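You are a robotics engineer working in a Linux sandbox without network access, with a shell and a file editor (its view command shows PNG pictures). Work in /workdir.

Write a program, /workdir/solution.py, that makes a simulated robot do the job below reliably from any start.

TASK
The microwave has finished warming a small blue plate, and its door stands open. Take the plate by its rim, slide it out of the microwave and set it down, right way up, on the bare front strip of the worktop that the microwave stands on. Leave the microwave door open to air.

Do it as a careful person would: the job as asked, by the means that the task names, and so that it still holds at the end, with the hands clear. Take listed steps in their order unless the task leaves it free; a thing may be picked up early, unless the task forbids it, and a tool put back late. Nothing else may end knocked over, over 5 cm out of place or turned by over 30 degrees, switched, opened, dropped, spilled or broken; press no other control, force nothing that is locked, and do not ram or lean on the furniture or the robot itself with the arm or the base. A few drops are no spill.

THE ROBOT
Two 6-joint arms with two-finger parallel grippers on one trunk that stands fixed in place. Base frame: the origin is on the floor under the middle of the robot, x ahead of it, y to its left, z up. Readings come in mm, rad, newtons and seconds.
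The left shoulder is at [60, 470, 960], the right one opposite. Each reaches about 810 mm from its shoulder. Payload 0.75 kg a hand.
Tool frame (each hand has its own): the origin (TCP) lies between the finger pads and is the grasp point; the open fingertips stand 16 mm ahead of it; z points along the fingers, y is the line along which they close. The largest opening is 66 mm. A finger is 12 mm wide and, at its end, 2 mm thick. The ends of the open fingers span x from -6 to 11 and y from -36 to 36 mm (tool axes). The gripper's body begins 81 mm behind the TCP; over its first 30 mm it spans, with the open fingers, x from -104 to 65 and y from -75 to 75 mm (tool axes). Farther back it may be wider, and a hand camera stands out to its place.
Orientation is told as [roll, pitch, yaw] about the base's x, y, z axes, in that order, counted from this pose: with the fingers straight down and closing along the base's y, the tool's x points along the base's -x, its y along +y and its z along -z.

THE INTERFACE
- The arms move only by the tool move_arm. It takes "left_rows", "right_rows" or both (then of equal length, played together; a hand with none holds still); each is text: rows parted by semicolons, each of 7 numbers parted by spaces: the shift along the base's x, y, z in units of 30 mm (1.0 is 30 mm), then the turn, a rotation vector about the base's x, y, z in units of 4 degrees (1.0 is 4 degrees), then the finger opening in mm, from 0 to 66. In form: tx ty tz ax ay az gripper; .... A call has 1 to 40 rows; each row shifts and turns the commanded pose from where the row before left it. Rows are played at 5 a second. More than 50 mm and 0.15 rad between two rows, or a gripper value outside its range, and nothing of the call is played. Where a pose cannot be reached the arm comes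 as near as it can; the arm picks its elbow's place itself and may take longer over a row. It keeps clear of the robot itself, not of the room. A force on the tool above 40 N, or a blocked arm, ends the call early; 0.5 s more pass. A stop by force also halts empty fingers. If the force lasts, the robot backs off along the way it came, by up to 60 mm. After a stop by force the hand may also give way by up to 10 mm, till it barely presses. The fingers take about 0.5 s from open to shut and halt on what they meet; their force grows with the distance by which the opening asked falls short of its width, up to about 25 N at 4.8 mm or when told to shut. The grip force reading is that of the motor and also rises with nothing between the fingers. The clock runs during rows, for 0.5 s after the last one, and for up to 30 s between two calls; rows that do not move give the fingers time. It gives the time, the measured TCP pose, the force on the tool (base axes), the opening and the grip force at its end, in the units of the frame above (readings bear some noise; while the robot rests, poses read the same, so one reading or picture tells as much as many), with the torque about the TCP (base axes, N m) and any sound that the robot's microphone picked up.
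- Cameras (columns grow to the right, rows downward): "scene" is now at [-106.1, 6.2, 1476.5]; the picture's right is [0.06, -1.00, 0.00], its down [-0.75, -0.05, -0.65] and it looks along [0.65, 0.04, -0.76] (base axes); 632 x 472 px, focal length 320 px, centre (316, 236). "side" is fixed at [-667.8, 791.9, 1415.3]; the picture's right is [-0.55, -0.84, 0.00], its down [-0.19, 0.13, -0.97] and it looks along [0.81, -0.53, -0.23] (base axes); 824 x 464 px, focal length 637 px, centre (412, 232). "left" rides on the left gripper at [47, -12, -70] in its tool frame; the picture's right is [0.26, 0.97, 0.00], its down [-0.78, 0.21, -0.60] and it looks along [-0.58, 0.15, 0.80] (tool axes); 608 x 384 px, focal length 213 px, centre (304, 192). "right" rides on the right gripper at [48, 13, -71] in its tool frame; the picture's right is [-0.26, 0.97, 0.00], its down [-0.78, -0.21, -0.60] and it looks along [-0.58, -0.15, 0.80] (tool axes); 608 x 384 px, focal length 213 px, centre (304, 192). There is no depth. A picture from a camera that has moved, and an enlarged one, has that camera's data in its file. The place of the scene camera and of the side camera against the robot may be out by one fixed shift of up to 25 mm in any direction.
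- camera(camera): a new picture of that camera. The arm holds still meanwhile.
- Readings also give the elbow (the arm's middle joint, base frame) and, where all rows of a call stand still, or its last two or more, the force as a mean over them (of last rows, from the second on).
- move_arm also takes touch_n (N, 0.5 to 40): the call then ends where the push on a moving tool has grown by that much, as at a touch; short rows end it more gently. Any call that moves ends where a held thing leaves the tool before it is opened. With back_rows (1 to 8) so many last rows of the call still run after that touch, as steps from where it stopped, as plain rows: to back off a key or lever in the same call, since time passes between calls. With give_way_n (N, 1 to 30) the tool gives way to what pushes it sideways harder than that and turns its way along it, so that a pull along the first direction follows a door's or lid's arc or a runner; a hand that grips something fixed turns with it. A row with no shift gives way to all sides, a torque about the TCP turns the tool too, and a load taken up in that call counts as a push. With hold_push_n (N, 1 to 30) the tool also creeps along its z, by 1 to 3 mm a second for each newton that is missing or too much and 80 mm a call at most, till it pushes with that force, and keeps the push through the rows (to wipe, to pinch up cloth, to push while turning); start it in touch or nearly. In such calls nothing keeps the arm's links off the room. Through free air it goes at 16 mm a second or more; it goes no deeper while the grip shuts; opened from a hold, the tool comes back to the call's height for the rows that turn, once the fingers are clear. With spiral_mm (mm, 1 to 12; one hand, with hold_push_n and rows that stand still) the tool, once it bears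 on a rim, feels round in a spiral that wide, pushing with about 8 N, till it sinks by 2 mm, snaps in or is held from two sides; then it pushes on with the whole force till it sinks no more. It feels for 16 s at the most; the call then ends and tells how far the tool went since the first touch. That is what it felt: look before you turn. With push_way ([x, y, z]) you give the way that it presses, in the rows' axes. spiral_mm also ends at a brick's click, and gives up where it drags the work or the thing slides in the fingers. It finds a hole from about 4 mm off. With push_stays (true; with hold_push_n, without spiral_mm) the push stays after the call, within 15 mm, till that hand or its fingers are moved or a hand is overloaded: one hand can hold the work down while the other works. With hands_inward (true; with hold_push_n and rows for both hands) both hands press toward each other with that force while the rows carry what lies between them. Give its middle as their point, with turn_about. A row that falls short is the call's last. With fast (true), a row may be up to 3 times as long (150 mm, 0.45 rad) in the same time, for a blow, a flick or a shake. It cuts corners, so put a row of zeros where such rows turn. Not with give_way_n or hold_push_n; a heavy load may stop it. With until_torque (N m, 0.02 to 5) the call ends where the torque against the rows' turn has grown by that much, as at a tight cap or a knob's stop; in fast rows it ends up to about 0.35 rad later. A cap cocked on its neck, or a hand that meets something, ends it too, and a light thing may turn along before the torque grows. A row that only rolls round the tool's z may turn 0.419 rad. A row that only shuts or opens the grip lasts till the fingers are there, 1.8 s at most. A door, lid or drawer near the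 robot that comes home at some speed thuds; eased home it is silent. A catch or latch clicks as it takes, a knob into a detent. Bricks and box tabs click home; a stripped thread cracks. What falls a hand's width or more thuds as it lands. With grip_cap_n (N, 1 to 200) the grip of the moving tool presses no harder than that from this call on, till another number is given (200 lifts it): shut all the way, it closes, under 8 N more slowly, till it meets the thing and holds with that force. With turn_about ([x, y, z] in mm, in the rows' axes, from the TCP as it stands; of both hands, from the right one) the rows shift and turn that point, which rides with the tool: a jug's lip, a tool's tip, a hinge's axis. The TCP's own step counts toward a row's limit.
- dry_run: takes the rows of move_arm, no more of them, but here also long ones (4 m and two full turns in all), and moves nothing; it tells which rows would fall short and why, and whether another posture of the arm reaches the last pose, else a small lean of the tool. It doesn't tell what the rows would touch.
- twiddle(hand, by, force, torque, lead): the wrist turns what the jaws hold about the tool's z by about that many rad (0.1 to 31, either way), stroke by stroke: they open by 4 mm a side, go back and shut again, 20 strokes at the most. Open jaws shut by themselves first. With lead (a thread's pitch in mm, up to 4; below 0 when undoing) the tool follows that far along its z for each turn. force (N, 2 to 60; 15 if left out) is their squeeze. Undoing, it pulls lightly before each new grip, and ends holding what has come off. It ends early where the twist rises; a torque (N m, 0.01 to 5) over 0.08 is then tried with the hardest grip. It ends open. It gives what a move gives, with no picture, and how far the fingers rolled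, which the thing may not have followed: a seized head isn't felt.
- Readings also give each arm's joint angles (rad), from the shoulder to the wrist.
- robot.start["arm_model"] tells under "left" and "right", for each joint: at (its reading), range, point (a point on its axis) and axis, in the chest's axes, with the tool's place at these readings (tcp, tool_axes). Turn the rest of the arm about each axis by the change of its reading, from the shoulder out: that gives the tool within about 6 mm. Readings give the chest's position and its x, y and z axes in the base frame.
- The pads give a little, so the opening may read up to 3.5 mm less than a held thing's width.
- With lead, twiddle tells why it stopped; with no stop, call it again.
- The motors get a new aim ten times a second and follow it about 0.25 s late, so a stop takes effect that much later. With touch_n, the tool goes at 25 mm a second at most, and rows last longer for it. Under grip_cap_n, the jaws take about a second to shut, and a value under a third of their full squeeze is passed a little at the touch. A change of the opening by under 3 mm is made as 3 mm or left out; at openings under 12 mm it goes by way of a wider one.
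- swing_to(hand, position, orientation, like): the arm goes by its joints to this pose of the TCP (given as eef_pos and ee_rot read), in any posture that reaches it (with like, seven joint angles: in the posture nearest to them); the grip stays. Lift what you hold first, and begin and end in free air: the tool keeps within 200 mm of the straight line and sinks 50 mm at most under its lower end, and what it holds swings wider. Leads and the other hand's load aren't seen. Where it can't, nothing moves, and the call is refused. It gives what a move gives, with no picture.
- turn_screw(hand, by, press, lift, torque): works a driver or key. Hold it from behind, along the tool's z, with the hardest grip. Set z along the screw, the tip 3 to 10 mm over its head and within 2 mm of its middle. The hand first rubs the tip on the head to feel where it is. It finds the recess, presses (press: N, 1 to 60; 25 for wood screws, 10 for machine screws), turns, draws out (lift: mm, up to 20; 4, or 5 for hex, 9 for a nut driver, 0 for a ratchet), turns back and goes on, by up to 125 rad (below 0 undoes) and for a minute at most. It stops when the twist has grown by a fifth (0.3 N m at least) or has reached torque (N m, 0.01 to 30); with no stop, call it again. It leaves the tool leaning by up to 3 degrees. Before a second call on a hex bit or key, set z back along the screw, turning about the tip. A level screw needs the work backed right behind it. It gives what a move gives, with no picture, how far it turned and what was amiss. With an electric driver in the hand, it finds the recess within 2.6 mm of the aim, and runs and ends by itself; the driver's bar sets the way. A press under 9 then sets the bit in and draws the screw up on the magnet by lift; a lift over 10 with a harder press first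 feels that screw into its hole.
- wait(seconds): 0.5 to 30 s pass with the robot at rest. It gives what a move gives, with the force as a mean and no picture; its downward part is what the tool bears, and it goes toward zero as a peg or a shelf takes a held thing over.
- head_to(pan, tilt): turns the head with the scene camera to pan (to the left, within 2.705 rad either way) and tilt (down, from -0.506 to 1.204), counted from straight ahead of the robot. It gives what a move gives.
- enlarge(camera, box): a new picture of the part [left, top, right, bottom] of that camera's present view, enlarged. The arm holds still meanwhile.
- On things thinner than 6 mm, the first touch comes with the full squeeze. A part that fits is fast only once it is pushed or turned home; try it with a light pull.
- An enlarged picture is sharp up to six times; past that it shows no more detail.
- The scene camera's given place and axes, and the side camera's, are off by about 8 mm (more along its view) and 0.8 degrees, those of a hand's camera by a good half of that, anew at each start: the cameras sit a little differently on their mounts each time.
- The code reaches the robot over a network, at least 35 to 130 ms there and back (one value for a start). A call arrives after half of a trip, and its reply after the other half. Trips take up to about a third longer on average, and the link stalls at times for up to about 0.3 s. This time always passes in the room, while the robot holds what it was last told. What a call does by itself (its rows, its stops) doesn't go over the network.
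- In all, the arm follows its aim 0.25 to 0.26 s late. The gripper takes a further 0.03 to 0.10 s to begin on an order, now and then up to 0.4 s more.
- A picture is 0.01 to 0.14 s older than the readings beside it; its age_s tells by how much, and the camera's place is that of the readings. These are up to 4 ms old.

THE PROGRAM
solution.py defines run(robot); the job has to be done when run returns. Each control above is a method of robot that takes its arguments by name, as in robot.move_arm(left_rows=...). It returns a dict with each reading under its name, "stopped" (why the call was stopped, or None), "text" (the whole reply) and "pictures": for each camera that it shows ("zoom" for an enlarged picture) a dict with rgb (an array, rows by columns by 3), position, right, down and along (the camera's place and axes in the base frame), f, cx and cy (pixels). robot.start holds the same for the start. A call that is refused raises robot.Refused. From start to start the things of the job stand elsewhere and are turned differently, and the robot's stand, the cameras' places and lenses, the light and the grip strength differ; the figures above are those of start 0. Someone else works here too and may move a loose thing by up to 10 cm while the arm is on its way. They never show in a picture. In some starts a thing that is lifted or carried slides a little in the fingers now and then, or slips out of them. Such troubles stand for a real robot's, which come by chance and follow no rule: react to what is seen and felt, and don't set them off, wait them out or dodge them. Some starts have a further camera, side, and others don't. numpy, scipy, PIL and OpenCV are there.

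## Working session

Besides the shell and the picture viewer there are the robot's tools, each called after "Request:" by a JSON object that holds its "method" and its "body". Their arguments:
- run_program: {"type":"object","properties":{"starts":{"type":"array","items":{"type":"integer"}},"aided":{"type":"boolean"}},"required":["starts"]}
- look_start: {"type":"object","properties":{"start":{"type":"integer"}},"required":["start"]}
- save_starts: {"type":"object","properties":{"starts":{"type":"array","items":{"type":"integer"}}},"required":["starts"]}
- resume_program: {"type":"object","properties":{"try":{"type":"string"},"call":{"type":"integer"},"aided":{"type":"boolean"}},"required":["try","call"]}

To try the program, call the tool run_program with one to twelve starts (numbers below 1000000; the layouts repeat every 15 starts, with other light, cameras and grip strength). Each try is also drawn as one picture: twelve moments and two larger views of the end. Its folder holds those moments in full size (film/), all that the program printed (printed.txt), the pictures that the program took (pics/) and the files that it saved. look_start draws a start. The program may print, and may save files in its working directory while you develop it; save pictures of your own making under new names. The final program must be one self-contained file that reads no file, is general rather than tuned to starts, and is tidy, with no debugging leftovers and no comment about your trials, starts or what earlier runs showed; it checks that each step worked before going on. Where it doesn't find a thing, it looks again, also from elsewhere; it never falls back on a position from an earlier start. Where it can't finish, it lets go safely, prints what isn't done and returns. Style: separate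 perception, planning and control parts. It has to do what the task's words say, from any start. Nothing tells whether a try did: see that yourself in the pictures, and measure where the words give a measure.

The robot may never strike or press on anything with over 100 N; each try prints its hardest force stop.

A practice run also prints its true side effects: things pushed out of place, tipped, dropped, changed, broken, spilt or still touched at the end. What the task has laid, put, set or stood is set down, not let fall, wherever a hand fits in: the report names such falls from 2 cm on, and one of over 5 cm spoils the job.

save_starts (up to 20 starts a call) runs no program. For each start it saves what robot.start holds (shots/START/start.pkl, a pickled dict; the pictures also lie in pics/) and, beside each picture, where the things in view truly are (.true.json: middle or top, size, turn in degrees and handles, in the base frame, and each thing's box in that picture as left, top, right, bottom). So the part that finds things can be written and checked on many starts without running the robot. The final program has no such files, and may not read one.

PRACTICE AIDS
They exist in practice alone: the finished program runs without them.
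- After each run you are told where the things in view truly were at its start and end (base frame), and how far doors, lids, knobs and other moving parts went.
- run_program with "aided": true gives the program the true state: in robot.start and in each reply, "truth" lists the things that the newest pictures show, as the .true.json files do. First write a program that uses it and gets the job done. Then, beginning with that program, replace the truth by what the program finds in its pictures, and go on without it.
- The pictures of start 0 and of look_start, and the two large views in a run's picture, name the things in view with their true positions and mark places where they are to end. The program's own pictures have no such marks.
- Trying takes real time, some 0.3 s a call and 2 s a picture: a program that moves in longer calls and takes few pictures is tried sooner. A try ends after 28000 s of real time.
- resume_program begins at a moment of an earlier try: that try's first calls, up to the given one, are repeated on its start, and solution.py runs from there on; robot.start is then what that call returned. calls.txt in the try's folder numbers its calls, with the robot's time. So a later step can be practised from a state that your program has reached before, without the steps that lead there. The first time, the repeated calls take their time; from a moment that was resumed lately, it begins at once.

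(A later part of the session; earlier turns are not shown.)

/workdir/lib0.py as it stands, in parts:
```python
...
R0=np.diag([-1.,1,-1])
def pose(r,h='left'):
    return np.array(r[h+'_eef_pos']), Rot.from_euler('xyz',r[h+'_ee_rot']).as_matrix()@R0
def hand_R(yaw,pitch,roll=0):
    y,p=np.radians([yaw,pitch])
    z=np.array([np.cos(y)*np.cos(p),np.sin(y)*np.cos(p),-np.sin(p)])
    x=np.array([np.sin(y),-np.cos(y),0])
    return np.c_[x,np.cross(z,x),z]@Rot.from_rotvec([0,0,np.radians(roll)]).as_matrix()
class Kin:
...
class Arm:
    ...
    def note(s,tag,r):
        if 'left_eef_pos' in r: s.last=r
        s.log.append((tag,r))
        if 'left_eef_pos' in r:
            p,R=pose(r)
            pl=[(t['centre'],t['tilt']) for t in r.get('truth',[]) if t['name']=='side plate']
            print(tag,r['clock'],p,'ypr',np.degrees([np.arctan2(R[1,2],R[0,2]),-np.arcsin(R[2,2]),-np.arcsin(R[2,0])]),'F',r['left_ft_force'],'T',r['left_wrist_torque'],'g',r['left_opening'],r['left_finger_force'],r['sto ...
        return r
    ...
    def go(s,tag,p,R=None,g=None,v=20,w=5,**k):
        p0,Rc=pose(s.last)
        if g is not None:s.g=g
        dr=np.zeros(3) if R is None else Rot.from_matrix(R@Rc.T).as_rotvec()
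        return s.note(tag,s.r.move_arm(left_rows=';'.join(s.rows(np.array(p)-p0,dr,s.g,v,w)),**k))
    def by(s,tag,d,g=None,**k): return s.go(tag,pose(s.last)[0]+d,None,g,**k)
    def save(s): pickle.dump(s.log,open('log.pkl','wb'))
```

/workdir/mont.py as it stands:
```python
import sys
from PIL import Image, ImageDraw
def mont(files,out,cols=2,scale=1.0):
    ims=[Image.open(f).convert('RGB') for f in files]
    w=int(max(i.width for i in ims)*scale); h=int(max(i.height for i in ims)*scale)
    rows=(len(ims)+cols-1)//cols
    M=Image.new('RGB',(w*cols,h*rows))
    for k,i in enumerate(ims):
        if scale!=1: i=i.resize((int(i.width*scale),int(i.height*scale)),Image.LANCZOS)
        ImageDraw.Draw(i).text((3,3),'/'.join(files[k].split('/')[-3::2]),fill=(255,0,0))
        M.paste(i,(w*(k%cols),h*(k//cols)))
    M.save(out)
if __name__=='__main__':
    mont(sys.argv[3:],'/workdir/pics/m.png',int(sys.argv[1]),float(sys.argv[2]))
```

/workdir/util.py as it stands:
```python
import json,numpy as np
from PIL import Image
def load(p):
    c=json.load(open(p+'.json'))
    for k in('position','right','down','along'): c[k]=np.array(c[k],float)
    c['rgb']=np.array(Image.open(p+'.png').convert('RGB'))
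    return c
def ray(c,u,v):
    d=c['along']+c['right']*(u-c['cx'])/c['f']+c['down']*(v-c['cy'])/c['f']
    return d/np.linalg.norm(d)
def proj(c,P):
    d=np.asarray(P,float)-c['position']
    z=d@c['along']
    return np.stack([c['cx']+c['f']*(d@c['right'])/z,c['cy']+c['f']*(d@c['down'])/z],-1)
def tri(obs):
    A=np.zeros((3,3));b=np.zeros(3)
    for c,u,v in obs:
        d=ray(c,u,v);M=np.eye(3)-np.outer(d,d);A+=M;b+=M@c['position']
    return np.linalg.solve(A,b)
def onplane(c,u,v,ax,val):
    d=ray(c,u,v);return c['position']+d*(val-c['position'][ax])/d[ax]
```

View /workdir/pics/m.png

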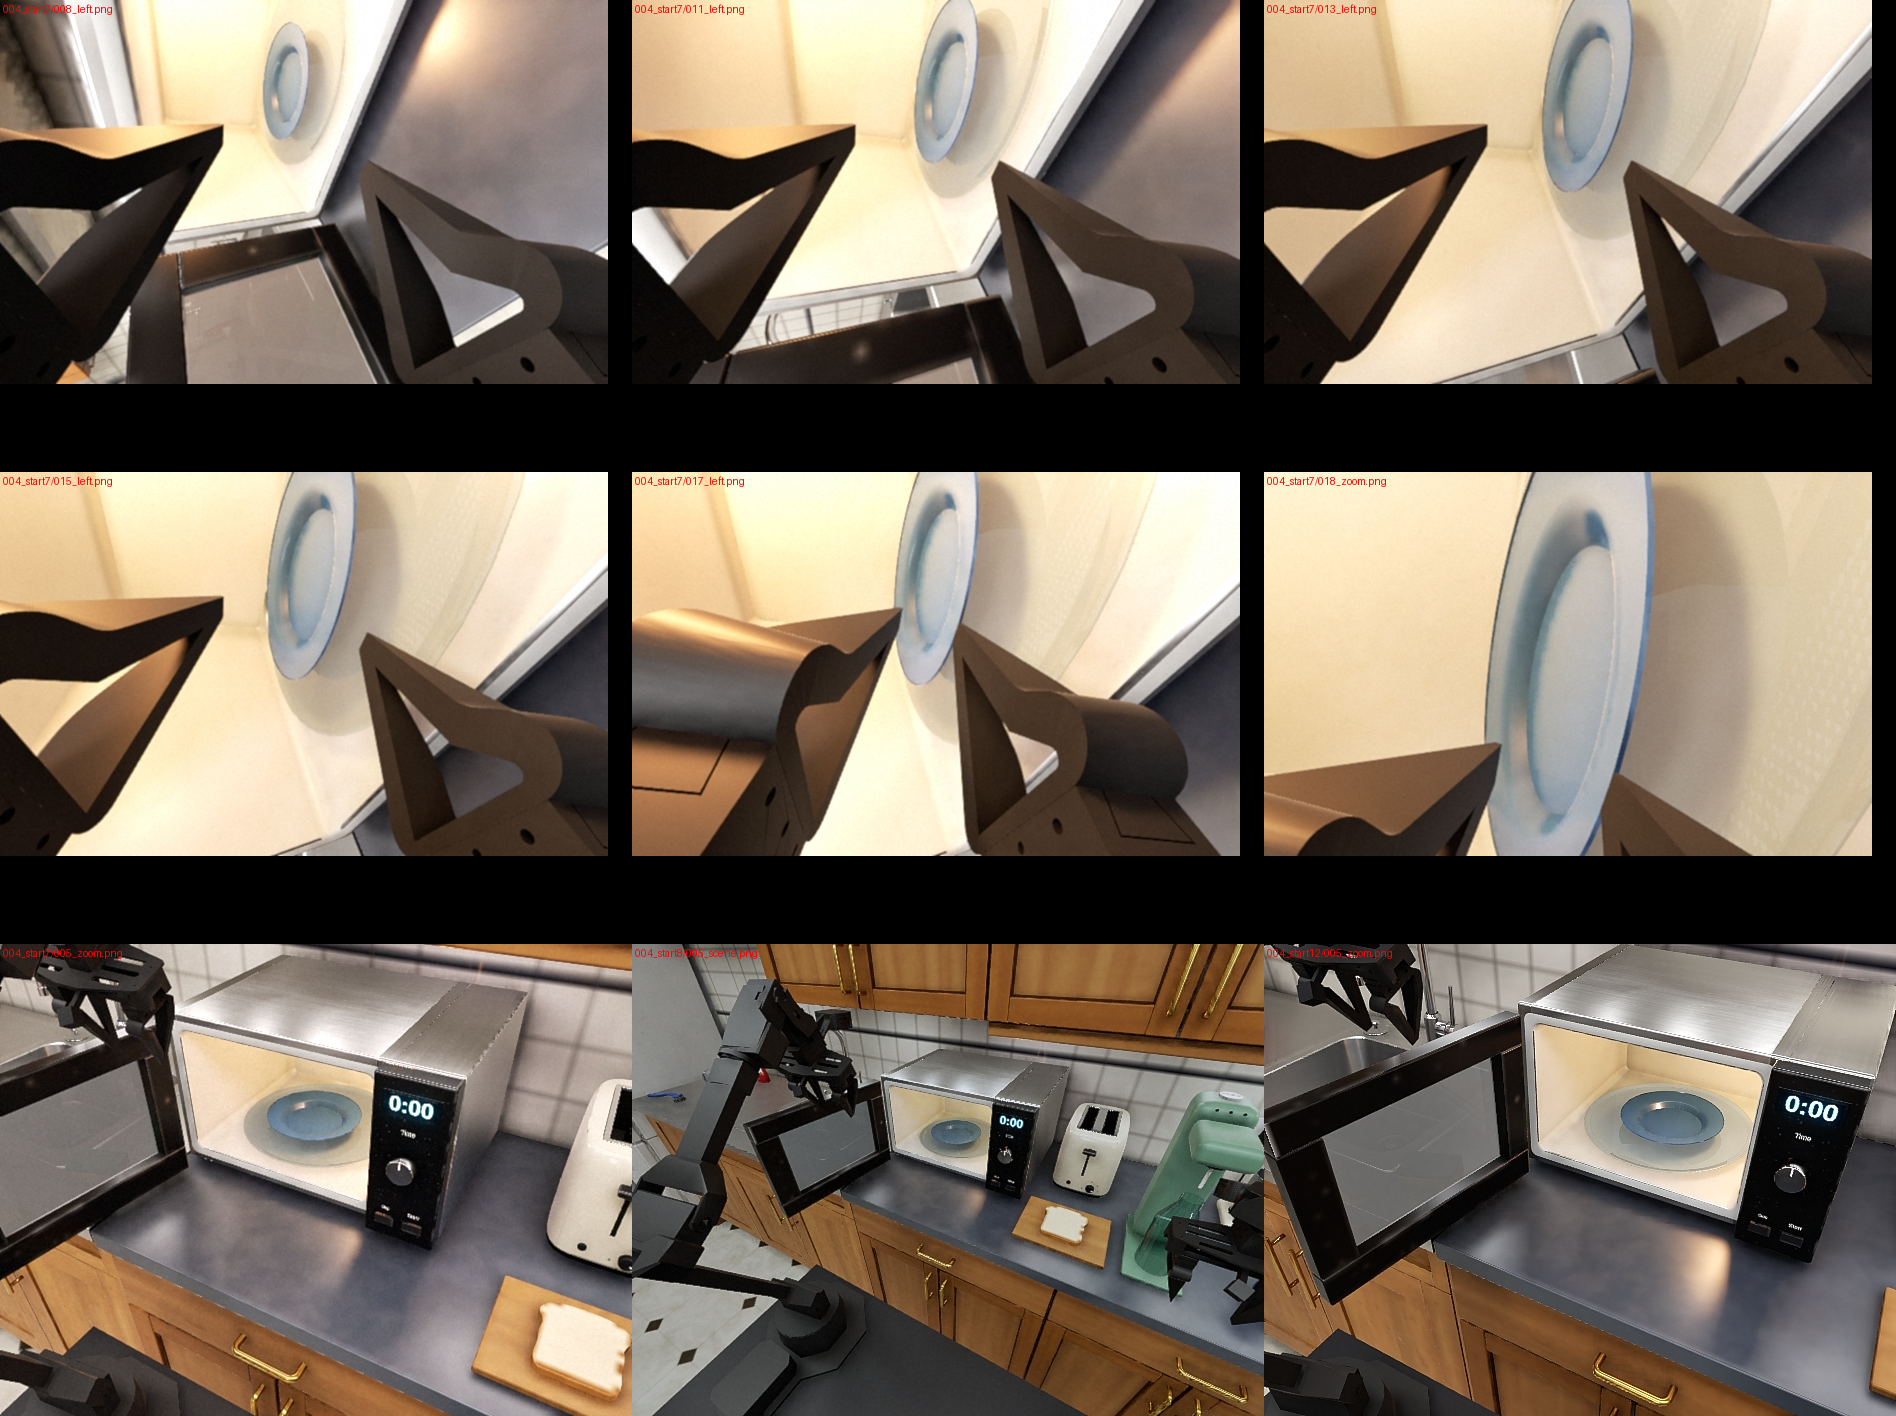

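```bash
cd /workdir && cat > rimfit0.py <<'E'
import numpy as np, cv2, pickle,sys
from scipy import ndimage as ndi
from scipy.optimize import least_squares
from util import *
from lib0 import *
def blue(rgb):
    f=cv2.GaussianBlur(rgb.astype(np.float32),(0,0),0.8)
    return np.log((f[...,2]+15)/(f[...,0]+15))
def circle(x,t,R=90):
    M=Rot.from_rotvec([x[3],x[4],0]).as_matrix()
    return x[:3]+R*np.outer(np.cos(t),M[:,0])+R*np.outer(np.sin(t),M[:,1])
def fit(c,x):
    f=cv2.GaussianBlur(c['rgb'].astype(np.float32),(0,0),0.7)
    b=blue(c['rgb'])
    red=np.log(f[...,0]+15)
    t=np.linspace(0,2*np.pi,180,endpoint=False)
    H,W=b.shape
    # coarse shift
    p=proj(c,circle(x,t));tg=proj(c,circle(x,t+1e-3))-p;n=np.c_[tg[:,1],-tg[:,0]];n/=np.linalg.norm(n,axis=1)[:,None]
    sg=np.sign(((p-p.mean(0))*n).sum());n*=sg
    best=None
    for du in range(-40,41,2):
      for dv in range(-40,41,2):
        q=p+[du,dv]
        s=np.clip(ndi.map_coordinates(b,(q-3*n).T[::-1],order=1,mode='nearest')-ndi.map_coordinates(b,(q+3*n).T[::-1],order=1,mode='nearest'),-.1,.15).mean()
        if best is None or s>best[0]:best=(s,du,dv)
    d=(x[:3]-c['position'])@c['along']
    x=x.copy();x[:3]+=(c['right']*best[1]+c['down']*best[2])*d/c['f']
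    for w in (14,10,6,4,3):
        p=proj(c,circle(x,t));tg=proj(c,circle(x,t+1e-3))-p;n=sg*np.c_[tg[:,1],-tg[:,0]];n/=np.linalg.norm(n,axis=1)[:,None]
        s=np.arange(-w,w+.01,.25)
        Q=p[:,None]+s[None,:,None]*n[:,None]
        def S(im,o): return ndi.map_coordinates(im,(Q+o*n[:,None]).transpose(2,0,1)[::-1],order=1,mode='nearest')
        g=S(b,-1)-S(b,1)
        g[np.minimum(S(f.max(2),2),S(f.max(2),-2))<70]=0
        k=g.argmax(1);E=Q[np.arange(len(t)),k]
        ok=(g.max(1)>0.04)&(E[:,0]>2)&(E[:,0]<W-3)&(E[:,1]>2)&(E[:,1]<H-3)
        def res(x): return ((proj(c,circle(x,t[ok]))-E[ok])*n[ok]).sum(1)
        r=least_squares(res,x,loss='cauchy',f_scale=max(.5,w/6),x_scale=[1,1,1,.01,.01]);x=r.x
    return x,E[ok],res(x)
if __name__=='__main__':
  out=[]
  for d in sys.argv[1:]:
    L=pickle.load(open(d+'/log.pkl','rb'));print(d)
    for tag,r in L:
        if 'left_eef_pos' in r: last=r
        for k,c in r['pictures'].items():
            if c['position'][0]<0: continue
            c=dict(c);c['cx']-=.5;c['cy']-=.5
            tr=np.array([t for t in r['truth'] if t['name']=='side plate'][0]['centre'])+[0,0,12]
            x,E,res=fit(c,np.r_[tr,0,0])
            p,R=pose(last)
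            M=Rot.from_rotvec([x[3],x[4],0]).as_matrix()
            true_tcp=tr+M.T@(p-x[:3])
            print(k,p,'plate err',x[:3]-tr,'tilt',np.degrees(x[3:]),'true-read tcp',true_tcp-p,len(E),np.median(abs(res)).round(2), 'q',np.round(last['left_joint angles'][4:6],2))
            im=c['rgb'].copy()
            for e in proj(c,circle(x,np.linspace(0,6.28,60))): cv2.circle(im,tuple(np.round(e).astype(int)),0,(255,0,0))
            Image.fromarray(im).save(f'pics/f{len(out)}.png');out.append(f'pics/f{len(out)}.png')
E
python3 rimfit0.py runs/004_start{7,8,0,12} runs/003_start0
```

```text
runs/004_start7
left [ 357.9  468.2 1100.5] plate err [9.12 3.71 6.11] tilt [-0.15 -1.97] true-read tcp [-4.86 -4.02  4.72] 180 0.23 q [-0.02  0.38]
left [ 460.9  498.8 1039. ] plate err [ -2.18   7.56 -12.15] tilt [0.02 1.03] true-read tcp [ 0.86 -7.53  8.45] 161 0.24 q [2.61 0.25]
left [ 526.4  501.2 1019.7] plate err [ -2.67   4.5  -10.35] tilt [0.11 1.24] true-read tcp [ 1.53 -4.4   7.33] 145 0.24 q [2.78 0.29]
left [ 544.9  498.2 1000.1] plate err [-3.39  3.63 -9.47] tilt [-0.02  1.46] true-read tcp [ 2.57 -3.64  6.41] 141 0.25 q [2.88 0.34]
left [549.8 497.5 992.3] plate err [-3.35  3.23 -9.07] tilt [0.05 1.53] true-read tcp [ 2.72 -3.21  6.01] 133 0.25 q [2.9  0.39]
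zoom [549.8 497.5 992.3] plate err [-3.29  2.76 -8.65] tilt [-0.05  1.36] true-read tcp [ 2.73 -2.78  5.91] 91 0.25 q [2.9  0.39]
runs/004_start8
left [ 457.1  465.  1106.4] plate err [-2.65  4.15 -6.76] tilt [-0.88 -0.06] true-read tcp [ 2.8  -6.25  6.45] 180 0.24 q [-0.08  0.21]
left [ 495.5  478.9 1071.5] plate err [-2.37  5.86 -3.78] tilt [-0.87 -0.16] true-read tcp [ 2.64 -7.36  4.08] 180 0.24 q [0.42 0.04]
left [ 629.3  502.6 1017.9] plate err [-4.71 14.24 -1.1 ] tilt [-0.49  0.05] true-read tcp [  4.67 -14.61   0.87] 157 0.24 q [-0.47 -0.2 ]
left [644.9 505.2 999. ] plate err [-5.34 14.78 -0.43] tilt [-0.33  0.07] true-read tcp [  5.31 -14.92   0.21] 145 0.25 q [-0.38 -0.23]
left [648.6 502.4 990.6] plate err [-5.   13.84 -0.83] tilt [-0.39  0.08] true-read tcp [  4.98 -13.94   0.59] 126 0.24 q [-0.3  -0.26]
zoom [648.6 502.4 990.6] plate err [-4.35 14.09 -0.87] tilt [-0.41 -0.15] true-read tcp [  4.39 -14.21   1.07] 80 0.28 q [-0.3  -0.26]
runs/004_start0
left [ 408.7  418.5 1102.4] plate err [ 17.03   5.37 -11.29] tilt [ 2.63 -0.18] true-read tcp [-16.58   1.03  15.03] 180 0.24 q [-0.82  0.38]
left [ 460.6  447.  1064.5] plate err [ 16.46   3.8  -10.98] tilt [ 2.95 -0.38] true-read tcp [-15.79   1.4   14.29] 180 0.24 q [-1.38  0.1 ]
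left [ 469.   449.8 1063.5] plate err [ 15.13   3.73 -10.61] tilt [ 2.93 -0.22] true-read tcp [-14.74   1.36  12.99] 180 0.23 q [-1.48  0.09]
left [ 476.8  451.  1062. ] plate err [ 14.43   3.38 -10.44] tilt [ 2.99 -0.16] true-read tcp [-14.15   1.71  12.46] 180 0.24 q [-1.49  0.06]
left [ 484.1  453.  1059.1] plate err [ 14.88   3.74 -10.9 ] tilt [ 2.84 -0.29] true-read tcp [-14.4    0.98  13.31] 164 0.23 q [-1.49  0.06]
zoom [ 484.1  453.  1059.1] plate err [13.39  3.21 -9.67] tilt [ 2.94 -0.11] true-read tcp [-13.21   1.6   11.31] 163 0.25 q [-1.49  0.06]
runs/004_start12
left [ 408.4  317.  1105.8] plate err [ -3.05 -20.15  15.96] tilt [-2.51 -2.64] true-read tcp [ 8.62 14.84 -1.55] 144 0.24 q [-1.18  0.72]
left [ 425.2  320.9 1092.9] plate err [ -3.44 -20.88  14.63] tilt [-2.32 -2.66] true-read tcp [ 8.53 16.46 -0.66] 136 0.23 q [-1.23  0.65]
left [ 433.7  323.  1087.4] plate err [ -5.39 -20.63  14.76] tilt [-2.51 -2.31] true-read tcp [ 9.52 16.14 -2.91] 133 0.23 q [-1.24  0.62]
left [ 441.6  323.  1084.1] plate err [ -5.26 -20.77  13.91] tilt [-2.41 -2.39] true-read tcp [ 9.43 16.57 -2.01] 133 0.23 q [-1.25  0.6 ]
left [ 450.5  324.9 1081.1] plate err [ -4.61 -20.56  13.07] tilt [-2.28 -2.47] true-read tcp [ 8.83 16.66 -1.07] 132 0.23 q [-1.26  0.56]
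zoom [ 450.5  324.9 1081.1] plate err [ -7.45 -21.06  14.78] tilt [-2.39 -1.94] true-read tcp [10.68 17.1  -5.26] 133 0.24 q [-1.26  0.56]
runs/003_start0
zoom [591.1 475.8 999.2] plate err [ 32.77  13.42 -25.28] tilt [ 5.15 -0.8 ] true-read tcp [-32.08  -9.04  25.73] 61 0.24 q [-0.05 -0.29]
```

```bash
cd /workdir && python3 - <<'E'
s=open('rimfit0.py').read().split("if __name__")[0].replace("from util import *\n","").replace("from lib0 import *\n","")
u=open('util.py').read()
open('lib1.py','w').write(u+s)
E
cat > e1.py <<'E'
def run(robot):
    a=Arm(robot);K=Kin(robot.start)
    def plate(r): return np.array([t for t in r['truth'] if t['name']=='side plate'][0]['centre'])+[0,0,12]
    def look():
        r=a.note('c',robot.camera(camera='left'));c=dict(r['pictures']['left']);c['cx']-=.5;c['cy']-=.5
        x,E,res=fit(c,np.r_[plate(r),0,0]);print('rim',x[:3],np.degrees(x[3:]),len(E));return x[:3],Rot.from_rotvec([x[3],x[4],0]).as_matrix()
    c=plate(robot.start)
    try:
        p,R=pose(a.last)
        Ru=Rot.from_rotvec([0,-0.6,0]).as_matrix()@R0
        a.go('up',[p[0]+20,p[1],1260],Ru,v=30)
        a.go('up',[300,470,1260],Ru,v=30)
        a.note('h',robot.head_to(pan=0.5,tilt=0.65))
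        a.go('roll',[340,470,1240],hand_R(0,35),v=30,w=8)
        a.go('down',[410,470,1080],hand_R(0,0),v=30,w=8)
        R=hand_R(8,20);d=hand_R(8,0)[:,2]
        a.go('pre',c-190*d+[0,0,50],R)
        c,M=look()
        a.note('z',robot.enlarge(camera='left',box=[190,90,292,154]))
        a.note('z',robot.enlarge(camera='left',box=[330,140,432,204]))
        a.go('pre',c+M@(-130*d+[0,0,25]),M@R)
        c,M=look()
        a.go('pre',c+M@(-120*d+[0,0,7]),M@R,g=22)
        c,M=look()
        a.go('pre',c+M@(-120*d+[0,0,7]),M@R,g=22)
        c,M=look()
        print(a.last['left_joint angles'])
    finally: a.save()
E
cat lib0.py lib1.py e1.py > solution.py
```

```text
(no output)
```

Request:
{"method": "run_program", "body": {"starts": [2], "aided": true}}

```text
start 2: the program ran to its end; ended at 18 s after 15 calls; force stops 0; side effects: microwave plate was changed; picture: runs/005_start2/film.png
truly, at the start (base frame, mm): side plate middle [719.0, 424.0, 964.0], turned 76.0 degrees; left worktop top [480.0, -550.0, 900.0], turned -90.0 degrees; microwave door middle [348.0, 651.0, 1051.0], turned to 100.0 degrees (shut 0.0, open 100.0); soda maker head middle [449.0, -257.0, 1221.0], slid to 0.9 (shut 0.0, open 78.0); soda bottle middle [440.0, -257.0, 1010.0], turned -90.0 degrees; slice of bread middle [459.0, -52.0, 921.0]; bread board middle [460.0, -52.0, 907.0], turned -90.0 degrees; soda maker middle [490.0, -257.0, 1085.0], turned -90.0 degrees; soda maker gas button middle [552.0, -257.0, 1273.0], slid to -0.0 (shut 0.0, open 3.0); sponge middle [450.0, 750.0, 916.0]; milk jug middle [470.0, -420.0, 950.0], turned -90.0 degrees; toaster browning dial middle [622.0, -87.0, 938.0], turned to 100.0 degrees (shut 0.0, open 250.0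); microwave time dial middle [523.0, 201.0, 1057.0], turned to 0.0 degrees (shut 0.0, open 330.0); toaster cancel button middle [625.0, -27.0, 938.0], slid to -0.0 (shut 0.0, open 2.0); microwave start button middle [532.0, 179.0, 949.0], slid to -0.0 (shut 0.0, open 2.0)
truly, at the end (base frame, mm): side plate middle [721.0, 423.0, 964.0], turned 85.0 degrees; left worktop top [480.0, -550.0, 900.0], turned -90.0 degrees; microwave stop button middle [532.0, 223.0, 949.0], slid to -0.0 (shut 0.0, open 2.0); microwave time dial middle [523.0, 201.0, 1057.0], turned to 0.0 degrees (shut 0.0, open 330.0); microwave start button middle [532.0, 179.0, 949.0], slid to -0.0 (shut 0.0, open 2.0); microwave turntable middle [729.0, 437.0, 948.0], turned to 8.3 degrees (shut 0.0, open 90.0); china cupboard drawer middle [560.0, 317.0, 761.0], slid to 0.0 (shut 0.0, open 414.0); soda maker head middle [449.0, -257.0, 1221.0], slid to 0.9 (shut 0.0, open 78.0); soda bottle middle [440.0, -257.0, 1010.0], turned -90.0 degrees; slice of bread middle [459.0, -52.0, 921.0]; bread board middle [460.0, -52.0, 907.0], turned -90.0 degrees; soda maker middle [490.0, -257.0, 1085.0], turned -90.0 degrees; soda maker gas button middle [552.0, -257.0, 1273.0], slid to -0.0 (shut 0.0, open 3.0); toaster cancel button middle [625.0, -27.0, 938.0], slid to -0.0 (shut 0.0, open 2.0); microwave door middle [348.0, 651.0, 1051.0], turned to 100.0 degrees (shut 0.0, open 100.0); milk jug middle [470.0, -420.0, 950.0], turned -90.0 degrees
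truly, parts that move: microwave door turns from 0 (shut) to 100 (open) degrees: 100 at the start, 100 to 100 on the way, 100 at the end; soda maker head slides from 0 (shut) to 78 (open) mm: 0.9 at the start, 0.9 to 0.9 on the way, 0.9 at the end; soda maker gas button slides from 0 (shut) to 3 (open) mm: -0 at the start, -0 to -0 on the way, -0 at the end; toaster browning dial turns from 0 (shut) to 250 (open) degrees: 100 at the start, 100 to 100 on the way, 100 at the end; microwave time dial turns from 0 (shut) to 330 (open) degrees: 0 at the start, 0 to 0 on the way, 0 at the end; toaster cancel button slides from 0 (shut) to 2 (open) mm: -0 at the start, -0 to -0 on the way, -0 at the end; microwave start button slides from 0 (shut) to 2 (open) mm: -0 at the start, -0 to -0 on the way, -0 at the end; microwave stop button slides from 0 (shut) to 2 (open) mm: -0 at the start, -0 to -0 on the way, -0 at the end
up 2.2 [ 300.1  637.  1257.5] ypr [-0.64 56.3  33.69] F [7.6, 8.4, 14.9] T [-0.1, 0.35, -0.01] g 66.1 0.0 None [([719.0, 424.0, 964.0], 0)] []
up 3.9 [ 301.8  466.8 1261.8] ypr [ 1.12 55.49 34.49] F [8.3, -0.4, 12.7] T [-0.07, 0.34, -0.07] g 66.1 0.1 None [([719.0, 424.0, 964.0], 0)] []
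h 5.3 [ 302.   466.3 1262.1] ypr [ 1.44 55.48 34.49] F [6.9, 2.7, 12.0] T [-0.04, 0.34, -0.08] g 66.1 0.0 None [([719.0, 424.0, 964.0], 0)] []
roll 8.2 [ 339.   469.1 1240.2] ypr [ 1.32 36.2   0.69] F [7.6, 1.7, 11.1] T [-0.04, 0.3, -0.06] g 66.1 0.1 None [([719.0, 424.0, 964.0], 0)] []
down 10.3 [ 406.9  470.4 1086.2] ypr [ 0.31 -0.93 -0.52] F [-0.2, 1.8, 6.9] T [0.03, 0.11, -0.04] g 66.1 0.0 None [([719.0, 424.0, 964.0], 0)] []
pre 12.4 [ 525.9  400.  1018.3] ypr [ 7.86 20.33  0.46] F [-12.6, 4.9, -0.7] T [0.19, -0.25, 0.18] g 66.1 0.1 None [([719.0, 424.0, 964.0], 0)] []
rim [722.34 436.42 968.45] [-3.46 -1.5 ] 149
pre 14.1 [593.9 415.5 991.1] ypr [ 6.62 19.36 -4.01] F [-14.9, 0.1, 2.4] T [0.02, -0.15, 0.24] g 65.8 0.1 None [([719.0, 424.0, 964.0], 0)] []
rim [720.53 433.41 970.28] [-3.68 -1.27] 136
pre 15.7 [601.9 417.9 973.7] ypr [ 6.43 19.42 -3.9 ] F [-14.3, 3.8, 2.3] T [-0.03, 0.31, -0.25] g 22.0 0.0 None [([719.0, 424.0, 964.0], 0)] []
rim [693.64 363.16 985.21] [-0.3   4.28] 70
pre 17.4 [578.1 348.6 981.9] ypr [ 8.63 25.59  1.72] F [-0.2, 2.0, -9.6] T [-0.11, 0.09, -0.31] g 22.0 0.0 None [([721.0, 423.0, 964.0], 0)] []
rim [719.97 436.93 963.9 ] [-3.37 -1.4 ] 93
[0.412, 0.223, 0.0, 1.955, 1.405, -0.51, 0.421]
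```

```bash
cd /workdir && python3 mont.py 3 1 $(ls runs/005_start2/pics/*.png | tail -6)
```

```text
(no output)
```

View /workdir/pics/m.png

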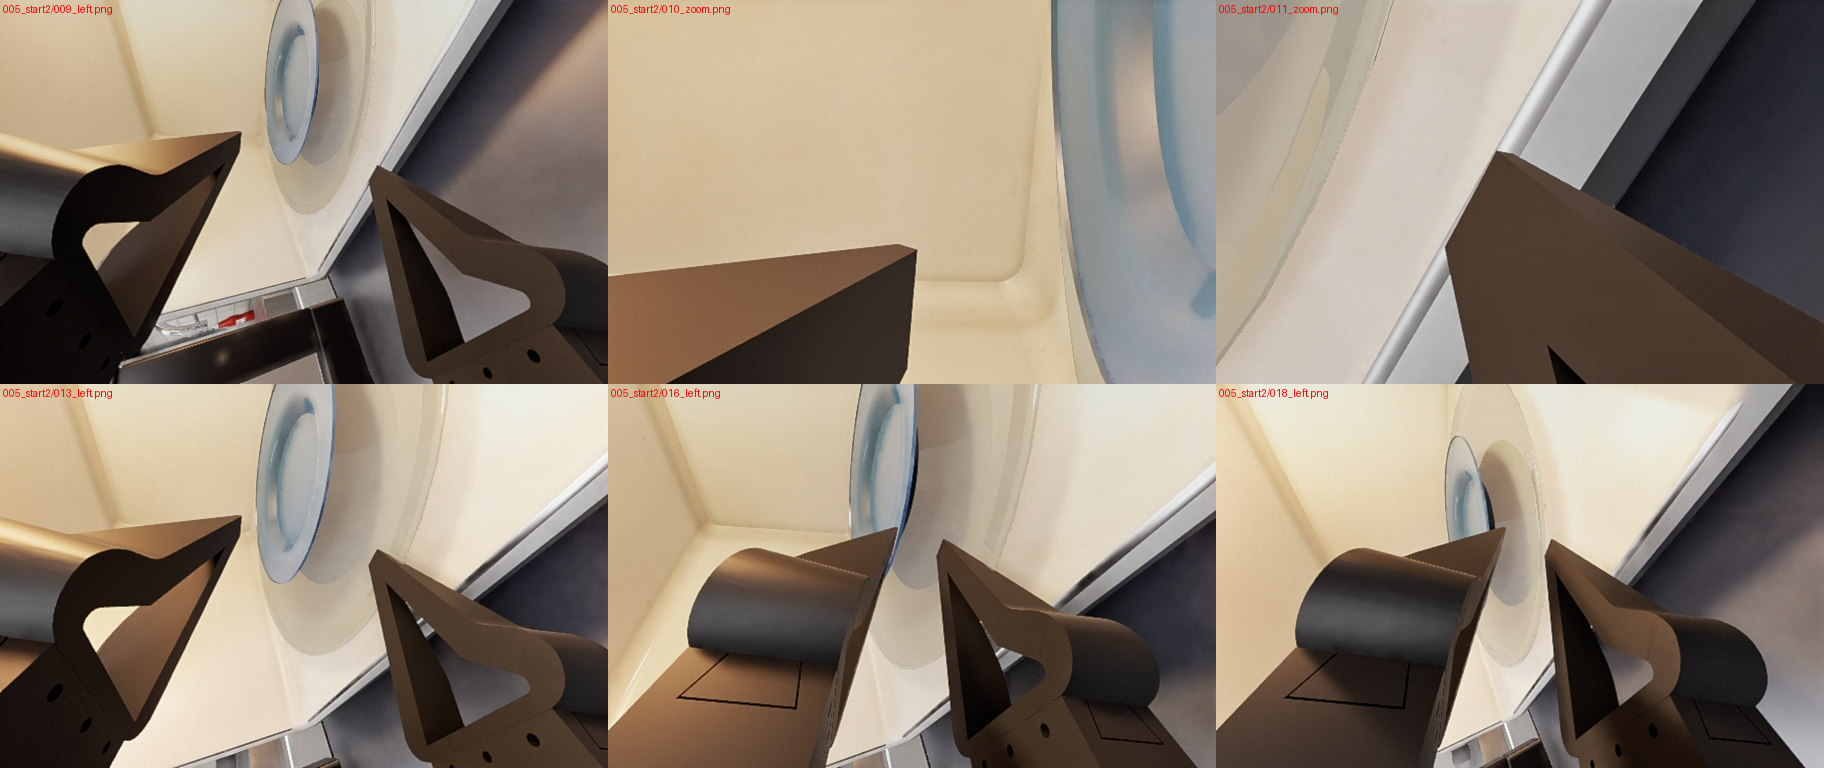

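```bash
cd /workdir && cat > t.py <<'E'
from lib0 import *
from util import *
for s in [0,1,2,3,7,8,12,13]:
    st=pickle.load(open(f'shots/{s}/start.pkl','rb'));p,R=pose(st);c=st['pictures']['left']
    print(s,R.T@(c['position']-p),np.round(R.T@c['right'],3).tolist(),np.round(R.T@c['along'],3).tolist(),proj(c,p+np.array([[-6,-33,16],[6,-33,16],[-6,33,16],[6,33,16]])@R.T).ravel())
E
python3 t.py
cat > e1.py <<'E'
def run(robot):
    a=Arm(robot)
    try:
        for g in (66,45,25,12,0):
            a.by('g',[0,0,0],g=g)
            a.note('w',robot.wait(seconds=0.5))
            a.note('c',robot.camera(camera='left'))
            a.note('z',robot.enlarge(camera='left',box=[203,90,405,218]))
        a.note('z',robot.enlarge(camera='scene',box=[240,170,345,250]))
    finally: a.save()
E
cat lib0.py lib1.py e1.py > solution.py; cat runs/005_start2/calls.txt | tr '\n' ';'
```

```text
0 [ 46.76 -12.16 -70.52] [0.256, 0.967, 0.0] [-0.577, 0.152, 0.803] [229.77 158.95 231.36 134.28 364.3  189.22 375.06 169.13]
1 [ 47.56 -12.94 -71.82] [0.254, 0.967, -0.001] [-0.575, 0.152, 0.804] [232.26 160.03 233.97 135.85 364.58 189.52 375.12 169.73]
2 [ 47.63 -12.6  -71.63] [0.255, 0.967, -0.001] [-0.577, 0.153, 0.803] [231.19 159.81 232.81 135.58 363.83 189.32 374.35 169.51]
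3 [ 47.73 -12.8  -71.63] [0.257, 0.967, 0.001] [-0.577, 0.152, 0.802] [231.89 159.87 233.62 135.69 364.29 189.73 374.89 169.98]
7 [ 47.56 -12.68 -71.67] [0.256, 0.967, 0.003] [-0.577, 0.151, 0.803] [232.07 159.43 233.8  135.21 364.56 189.43 375.19 169.64]
8 [ 47.6  -12.84 -71.53] [0.257, 0.966, -0.001] [-0.578, 0.155, 0.801] [231.36 159.28 233.06 135.01 364.   189.13 374.62 169.35]
12 [ 47.6  -12.64 -71.74] [0.257, 0.966, -0.0] [-0.576, 0.153, 0.803] [231.26 159.75 232.96 135.54 363.69 189.59 374.25 169.82]
13 [ 47.78 -12.51 -71.65] [0.254, 0.967, 0.002] [-0.576, 0.15, 0.804] [231.61 160.41 233.26 136.26 364.08 190.01 374.6  170.24]
1 2.2 s move_arm;2 3.9 s move_arm;3 5.3 s head_to;4 8.2 s move_arm;5 10.3 s move_arm;6 12.4 s move_arm;7 12.5 s camera;8 12.7 s enlarge;9 12.8 s enlarge;10 14.1 s move_arm;11 14.2 s camera;12 15.7 s move_arm;13 15.7 s camera;14 17.4 s move_arm;15 17.5 s camera;
```

Request:
{"method": "resume_program", "body": {"try": "005_start2", "call": 10}}

```text
start 2: the program ran to its end; ended at 25 s after 21 calls; force stops 0; side effects: none; picture: runs/006_start2/film.png
truly, at the start (base frame, mm): side plate middle [719.0, 424.0, 964.0], turned 76.0 degrees; left worktop top [480.0, -550.0, 900.0], turned -90.0 degrees; microwave door middle [348.0, 651.0, 1051.0], turned to 100.0 degrees (shut 0.0, open 100.0); soda maker head middle [449.0, -257.0, 1221.0], slid to 0.9 (shut 0.0, open 78.0); soda bottle middle [440.0, -257.0, 1010.0], turned -90.0 degrees; slice of bread middle [459.0, -52.0, 921.0]; bread board middle [460.0, -52.0, 907.0], turned -90.0 degrees; soda maker middle [490.0, -257.0, 1085.0], turned -90.0 degrees; soda maker gas button middle [552.0, -257.0, 1273.0], slid to -0.0 (shut 0.0, open 3.0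); sponge middle [450.0, 750.0, 916.0]; milk jug middle [470.0, -420.0, 950.0], turned -90.0 degrees; toaster browning dial middle [622.0, -87.0, 938.0], turned to 100.0 degrees (shut 0.0, open 250.0); microwave time dial middle [523.0, 201.0, 1057.0], turned to 0.0 degrees (shut 0.0, open 330.0); toaster cancel button middle [625.0, -27.0, 938.0], slid to -0.0 (shut 0.0, open 2.0); microwave start button middle [532.0, 179.0, 949.0], slid to -0.0 (shut 0.0, open 2.0)
truly, at the end (base frame, mm): side plate middle [719.0, 424.0, 964.0], turned 77.0 degrees; left worktop top [480.0, -550.0, 900.0], turned -90.0 degrees; microwave turntable middle [729.0, 437.0, 948.0], turned to 0.4 degrees (shut 0.0, open 90.0); microwave stop button middle [532.0, 223.0, 949.0], slid to -0.0 (shut 0.0, open 2.0); microwave time dial middle [523.0, 201.0, 1057.0], turned to 0.0 degrees (shut 0.0, open 330.0); microwave start button middle [532.0, 179.0, 949.0], slid to -0.0 (shut 0.0, open 2.0); china cupboard drawer middle [560.0, 317.0, 761.0], slid to 0.0 (shut 0.0, open 414.0); soda maker head middle [449.0, -257.0, 1221.0], slid to 0.9 (shut 0.0, open 78.0); soda bottle middle [440.0, -257.0, 1010.0], turned -90.0 degrees; slice of bread middle [459.0, -52.0, 921.0]; bread board middle [460.0, -52.0, 907.0], turned -90.0 degrees; soda maker middle [490.0, -257.0, 1085.0], turned -90.0 degrees; microwave door middle [348.0, 651.0, 1051.0], turned to 100.0 degrees (shut 0.0, open 100.0); soda maker gas button middle [552.0, -257.0, 1273.0], slid to -0.0 (shut 0.0, open 3.0); sponge middle [450.0, 750.0, 916.0]; milk jug middle [470.0, -420.0, 950.0], turned -90.0 degrees
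truly, parts that move: microwave door turns from 0 (shut) to 100 (open) degrees: 100 at the start, 100 to 100 on the way, 100 at the end; soda maker head slides from 0 (shut) to 78 (open) mm: 0.9 at the start, 0.9 to 0.9 on the way, 0.9 at the end; soda maker gas button slides from 0 (shut) to 3 (open) mm: -0 at the start, -0 to -0 on the way, -0 at the end; toaster browning dial turns from 0 (shut) to 250 (open) degrees: 100 at the start, 100 to 100 on the way, 100 at the end; microwave time dial turns from 0 (shut) to 330 (open) degrees: 0 at the start, 0 to 0 on the way, 0 at the end; toaster cancel button slides from 0 (shut) to 2 (open) mm: -0 at the start, -0 to -0 on the way, -0 at the end; microwave start button slides from 0 (shut) to 2 (open) mm: -0 at the start, -0 to -0 on the way, -0 at the end; microwave stop button slides from 0 (shut) to 2 (open) mm: -0 at the start, -0 to -0 on the way, -0 at the end
g 14.9 [594.5 415.5 991.3] ypr [ 6.61 19.25 -3.9 ] F [-15.5, -0.2, 3.2] T [0.01, -0.08, 0.25] g 65.8 0.1 None [] []
w 15.9 [594.5 415.5 991.3] ypr [ 6.61 19.25 -3.9 ] F [-16.9, 1.2, 2.9] T [0.01, -0.09, 0.26] g 65.8 0.2 None [] []
g 17.0 [595.7 416.3 990.2] ypr [ 6.41 19.13 -4.01] F [-10.0, 0.3, 3.8] T [-0.16, 0.21, -0.13] g 44.7 0.0 None [] []
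w 18.1 [595.7 416.3 990.2] ypr [ 6.41 19.13 -4.01] F [-8.8, 1.6, 4.3] T [-0.15, 0.26, -0.07] g 44.7 0.1 None [] []
g 19.0 [594.9 418.1 989.2] ypr [ 6.95 19.47 -4.18] F [-14.1, 3.2, 1.3] T [0.1, -0.15, 0.08] g 24.9 0.1 None [] []
w 20.1 [594.9 418.1 989.2] ypr [ 6.95 19.47 -4.18] F [-14.6, 2.4, 0.5] T [0.09, -0.16, 0.07] g 24.9 0.1 None [] []
g 21.1 [595.  417.6 988.9] ypr [ 6.59 19.54 -3.9 ] F [-12.8, 3.4, 2.4] T [-0.05, 0.22, -0.15] g 11.9 0.3 None [] []
w 22.2 [595.  417.6 988.9] ypr [ 6.59 19.54 -3.9 ] F [-13.0, 2.7, 2.5] T [-0.06, 0.2, -0.17] g 11.9 0.0 None [] []
g 23.4 [595.3 417.4 988.9] ypr [ 6.63 19.54 -3.78] F [-13.6, 2.4, 2.8] T [-0.17, 0.12, 0.0] g 0.0 24.9 None [] []
w 24.5 [595.3 417.4 988.9] ypr [ 6.63 19.54 -3.78] F [-13.0, 2.3, 2.5] T [-0.11, 0.12, -0.01] g 0.0 24.4 None [] []
```

```bash
cd /workdir && F=($(ls runs/006_start2/pics/*.png | tail -11)); python3 mont.py 3 1 ${F[0]} ${F[4]} ${F[8]} ${F[1]} ${F[5]} ${F[9]} ${F[10]}; echo ${F[@]}
```

```text
runs/006_start2/pics/017_left.png runs/006_start2/pics/018_zoom.png runs/006_start2/pics/021_left.png runs/006_start2/pics/022_zoom.png runs/006_start2/pics/025_left.png runs/006_start2/pics/026_zoom.png runs/006_start2/pics/030_left.png runs/006_start2/pics/031_zoom.png runs/006_start2/pics/034_left.png runs/006_start2/pics/035_zoom.png runs/006_start2/pics/036_zoom.png
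```

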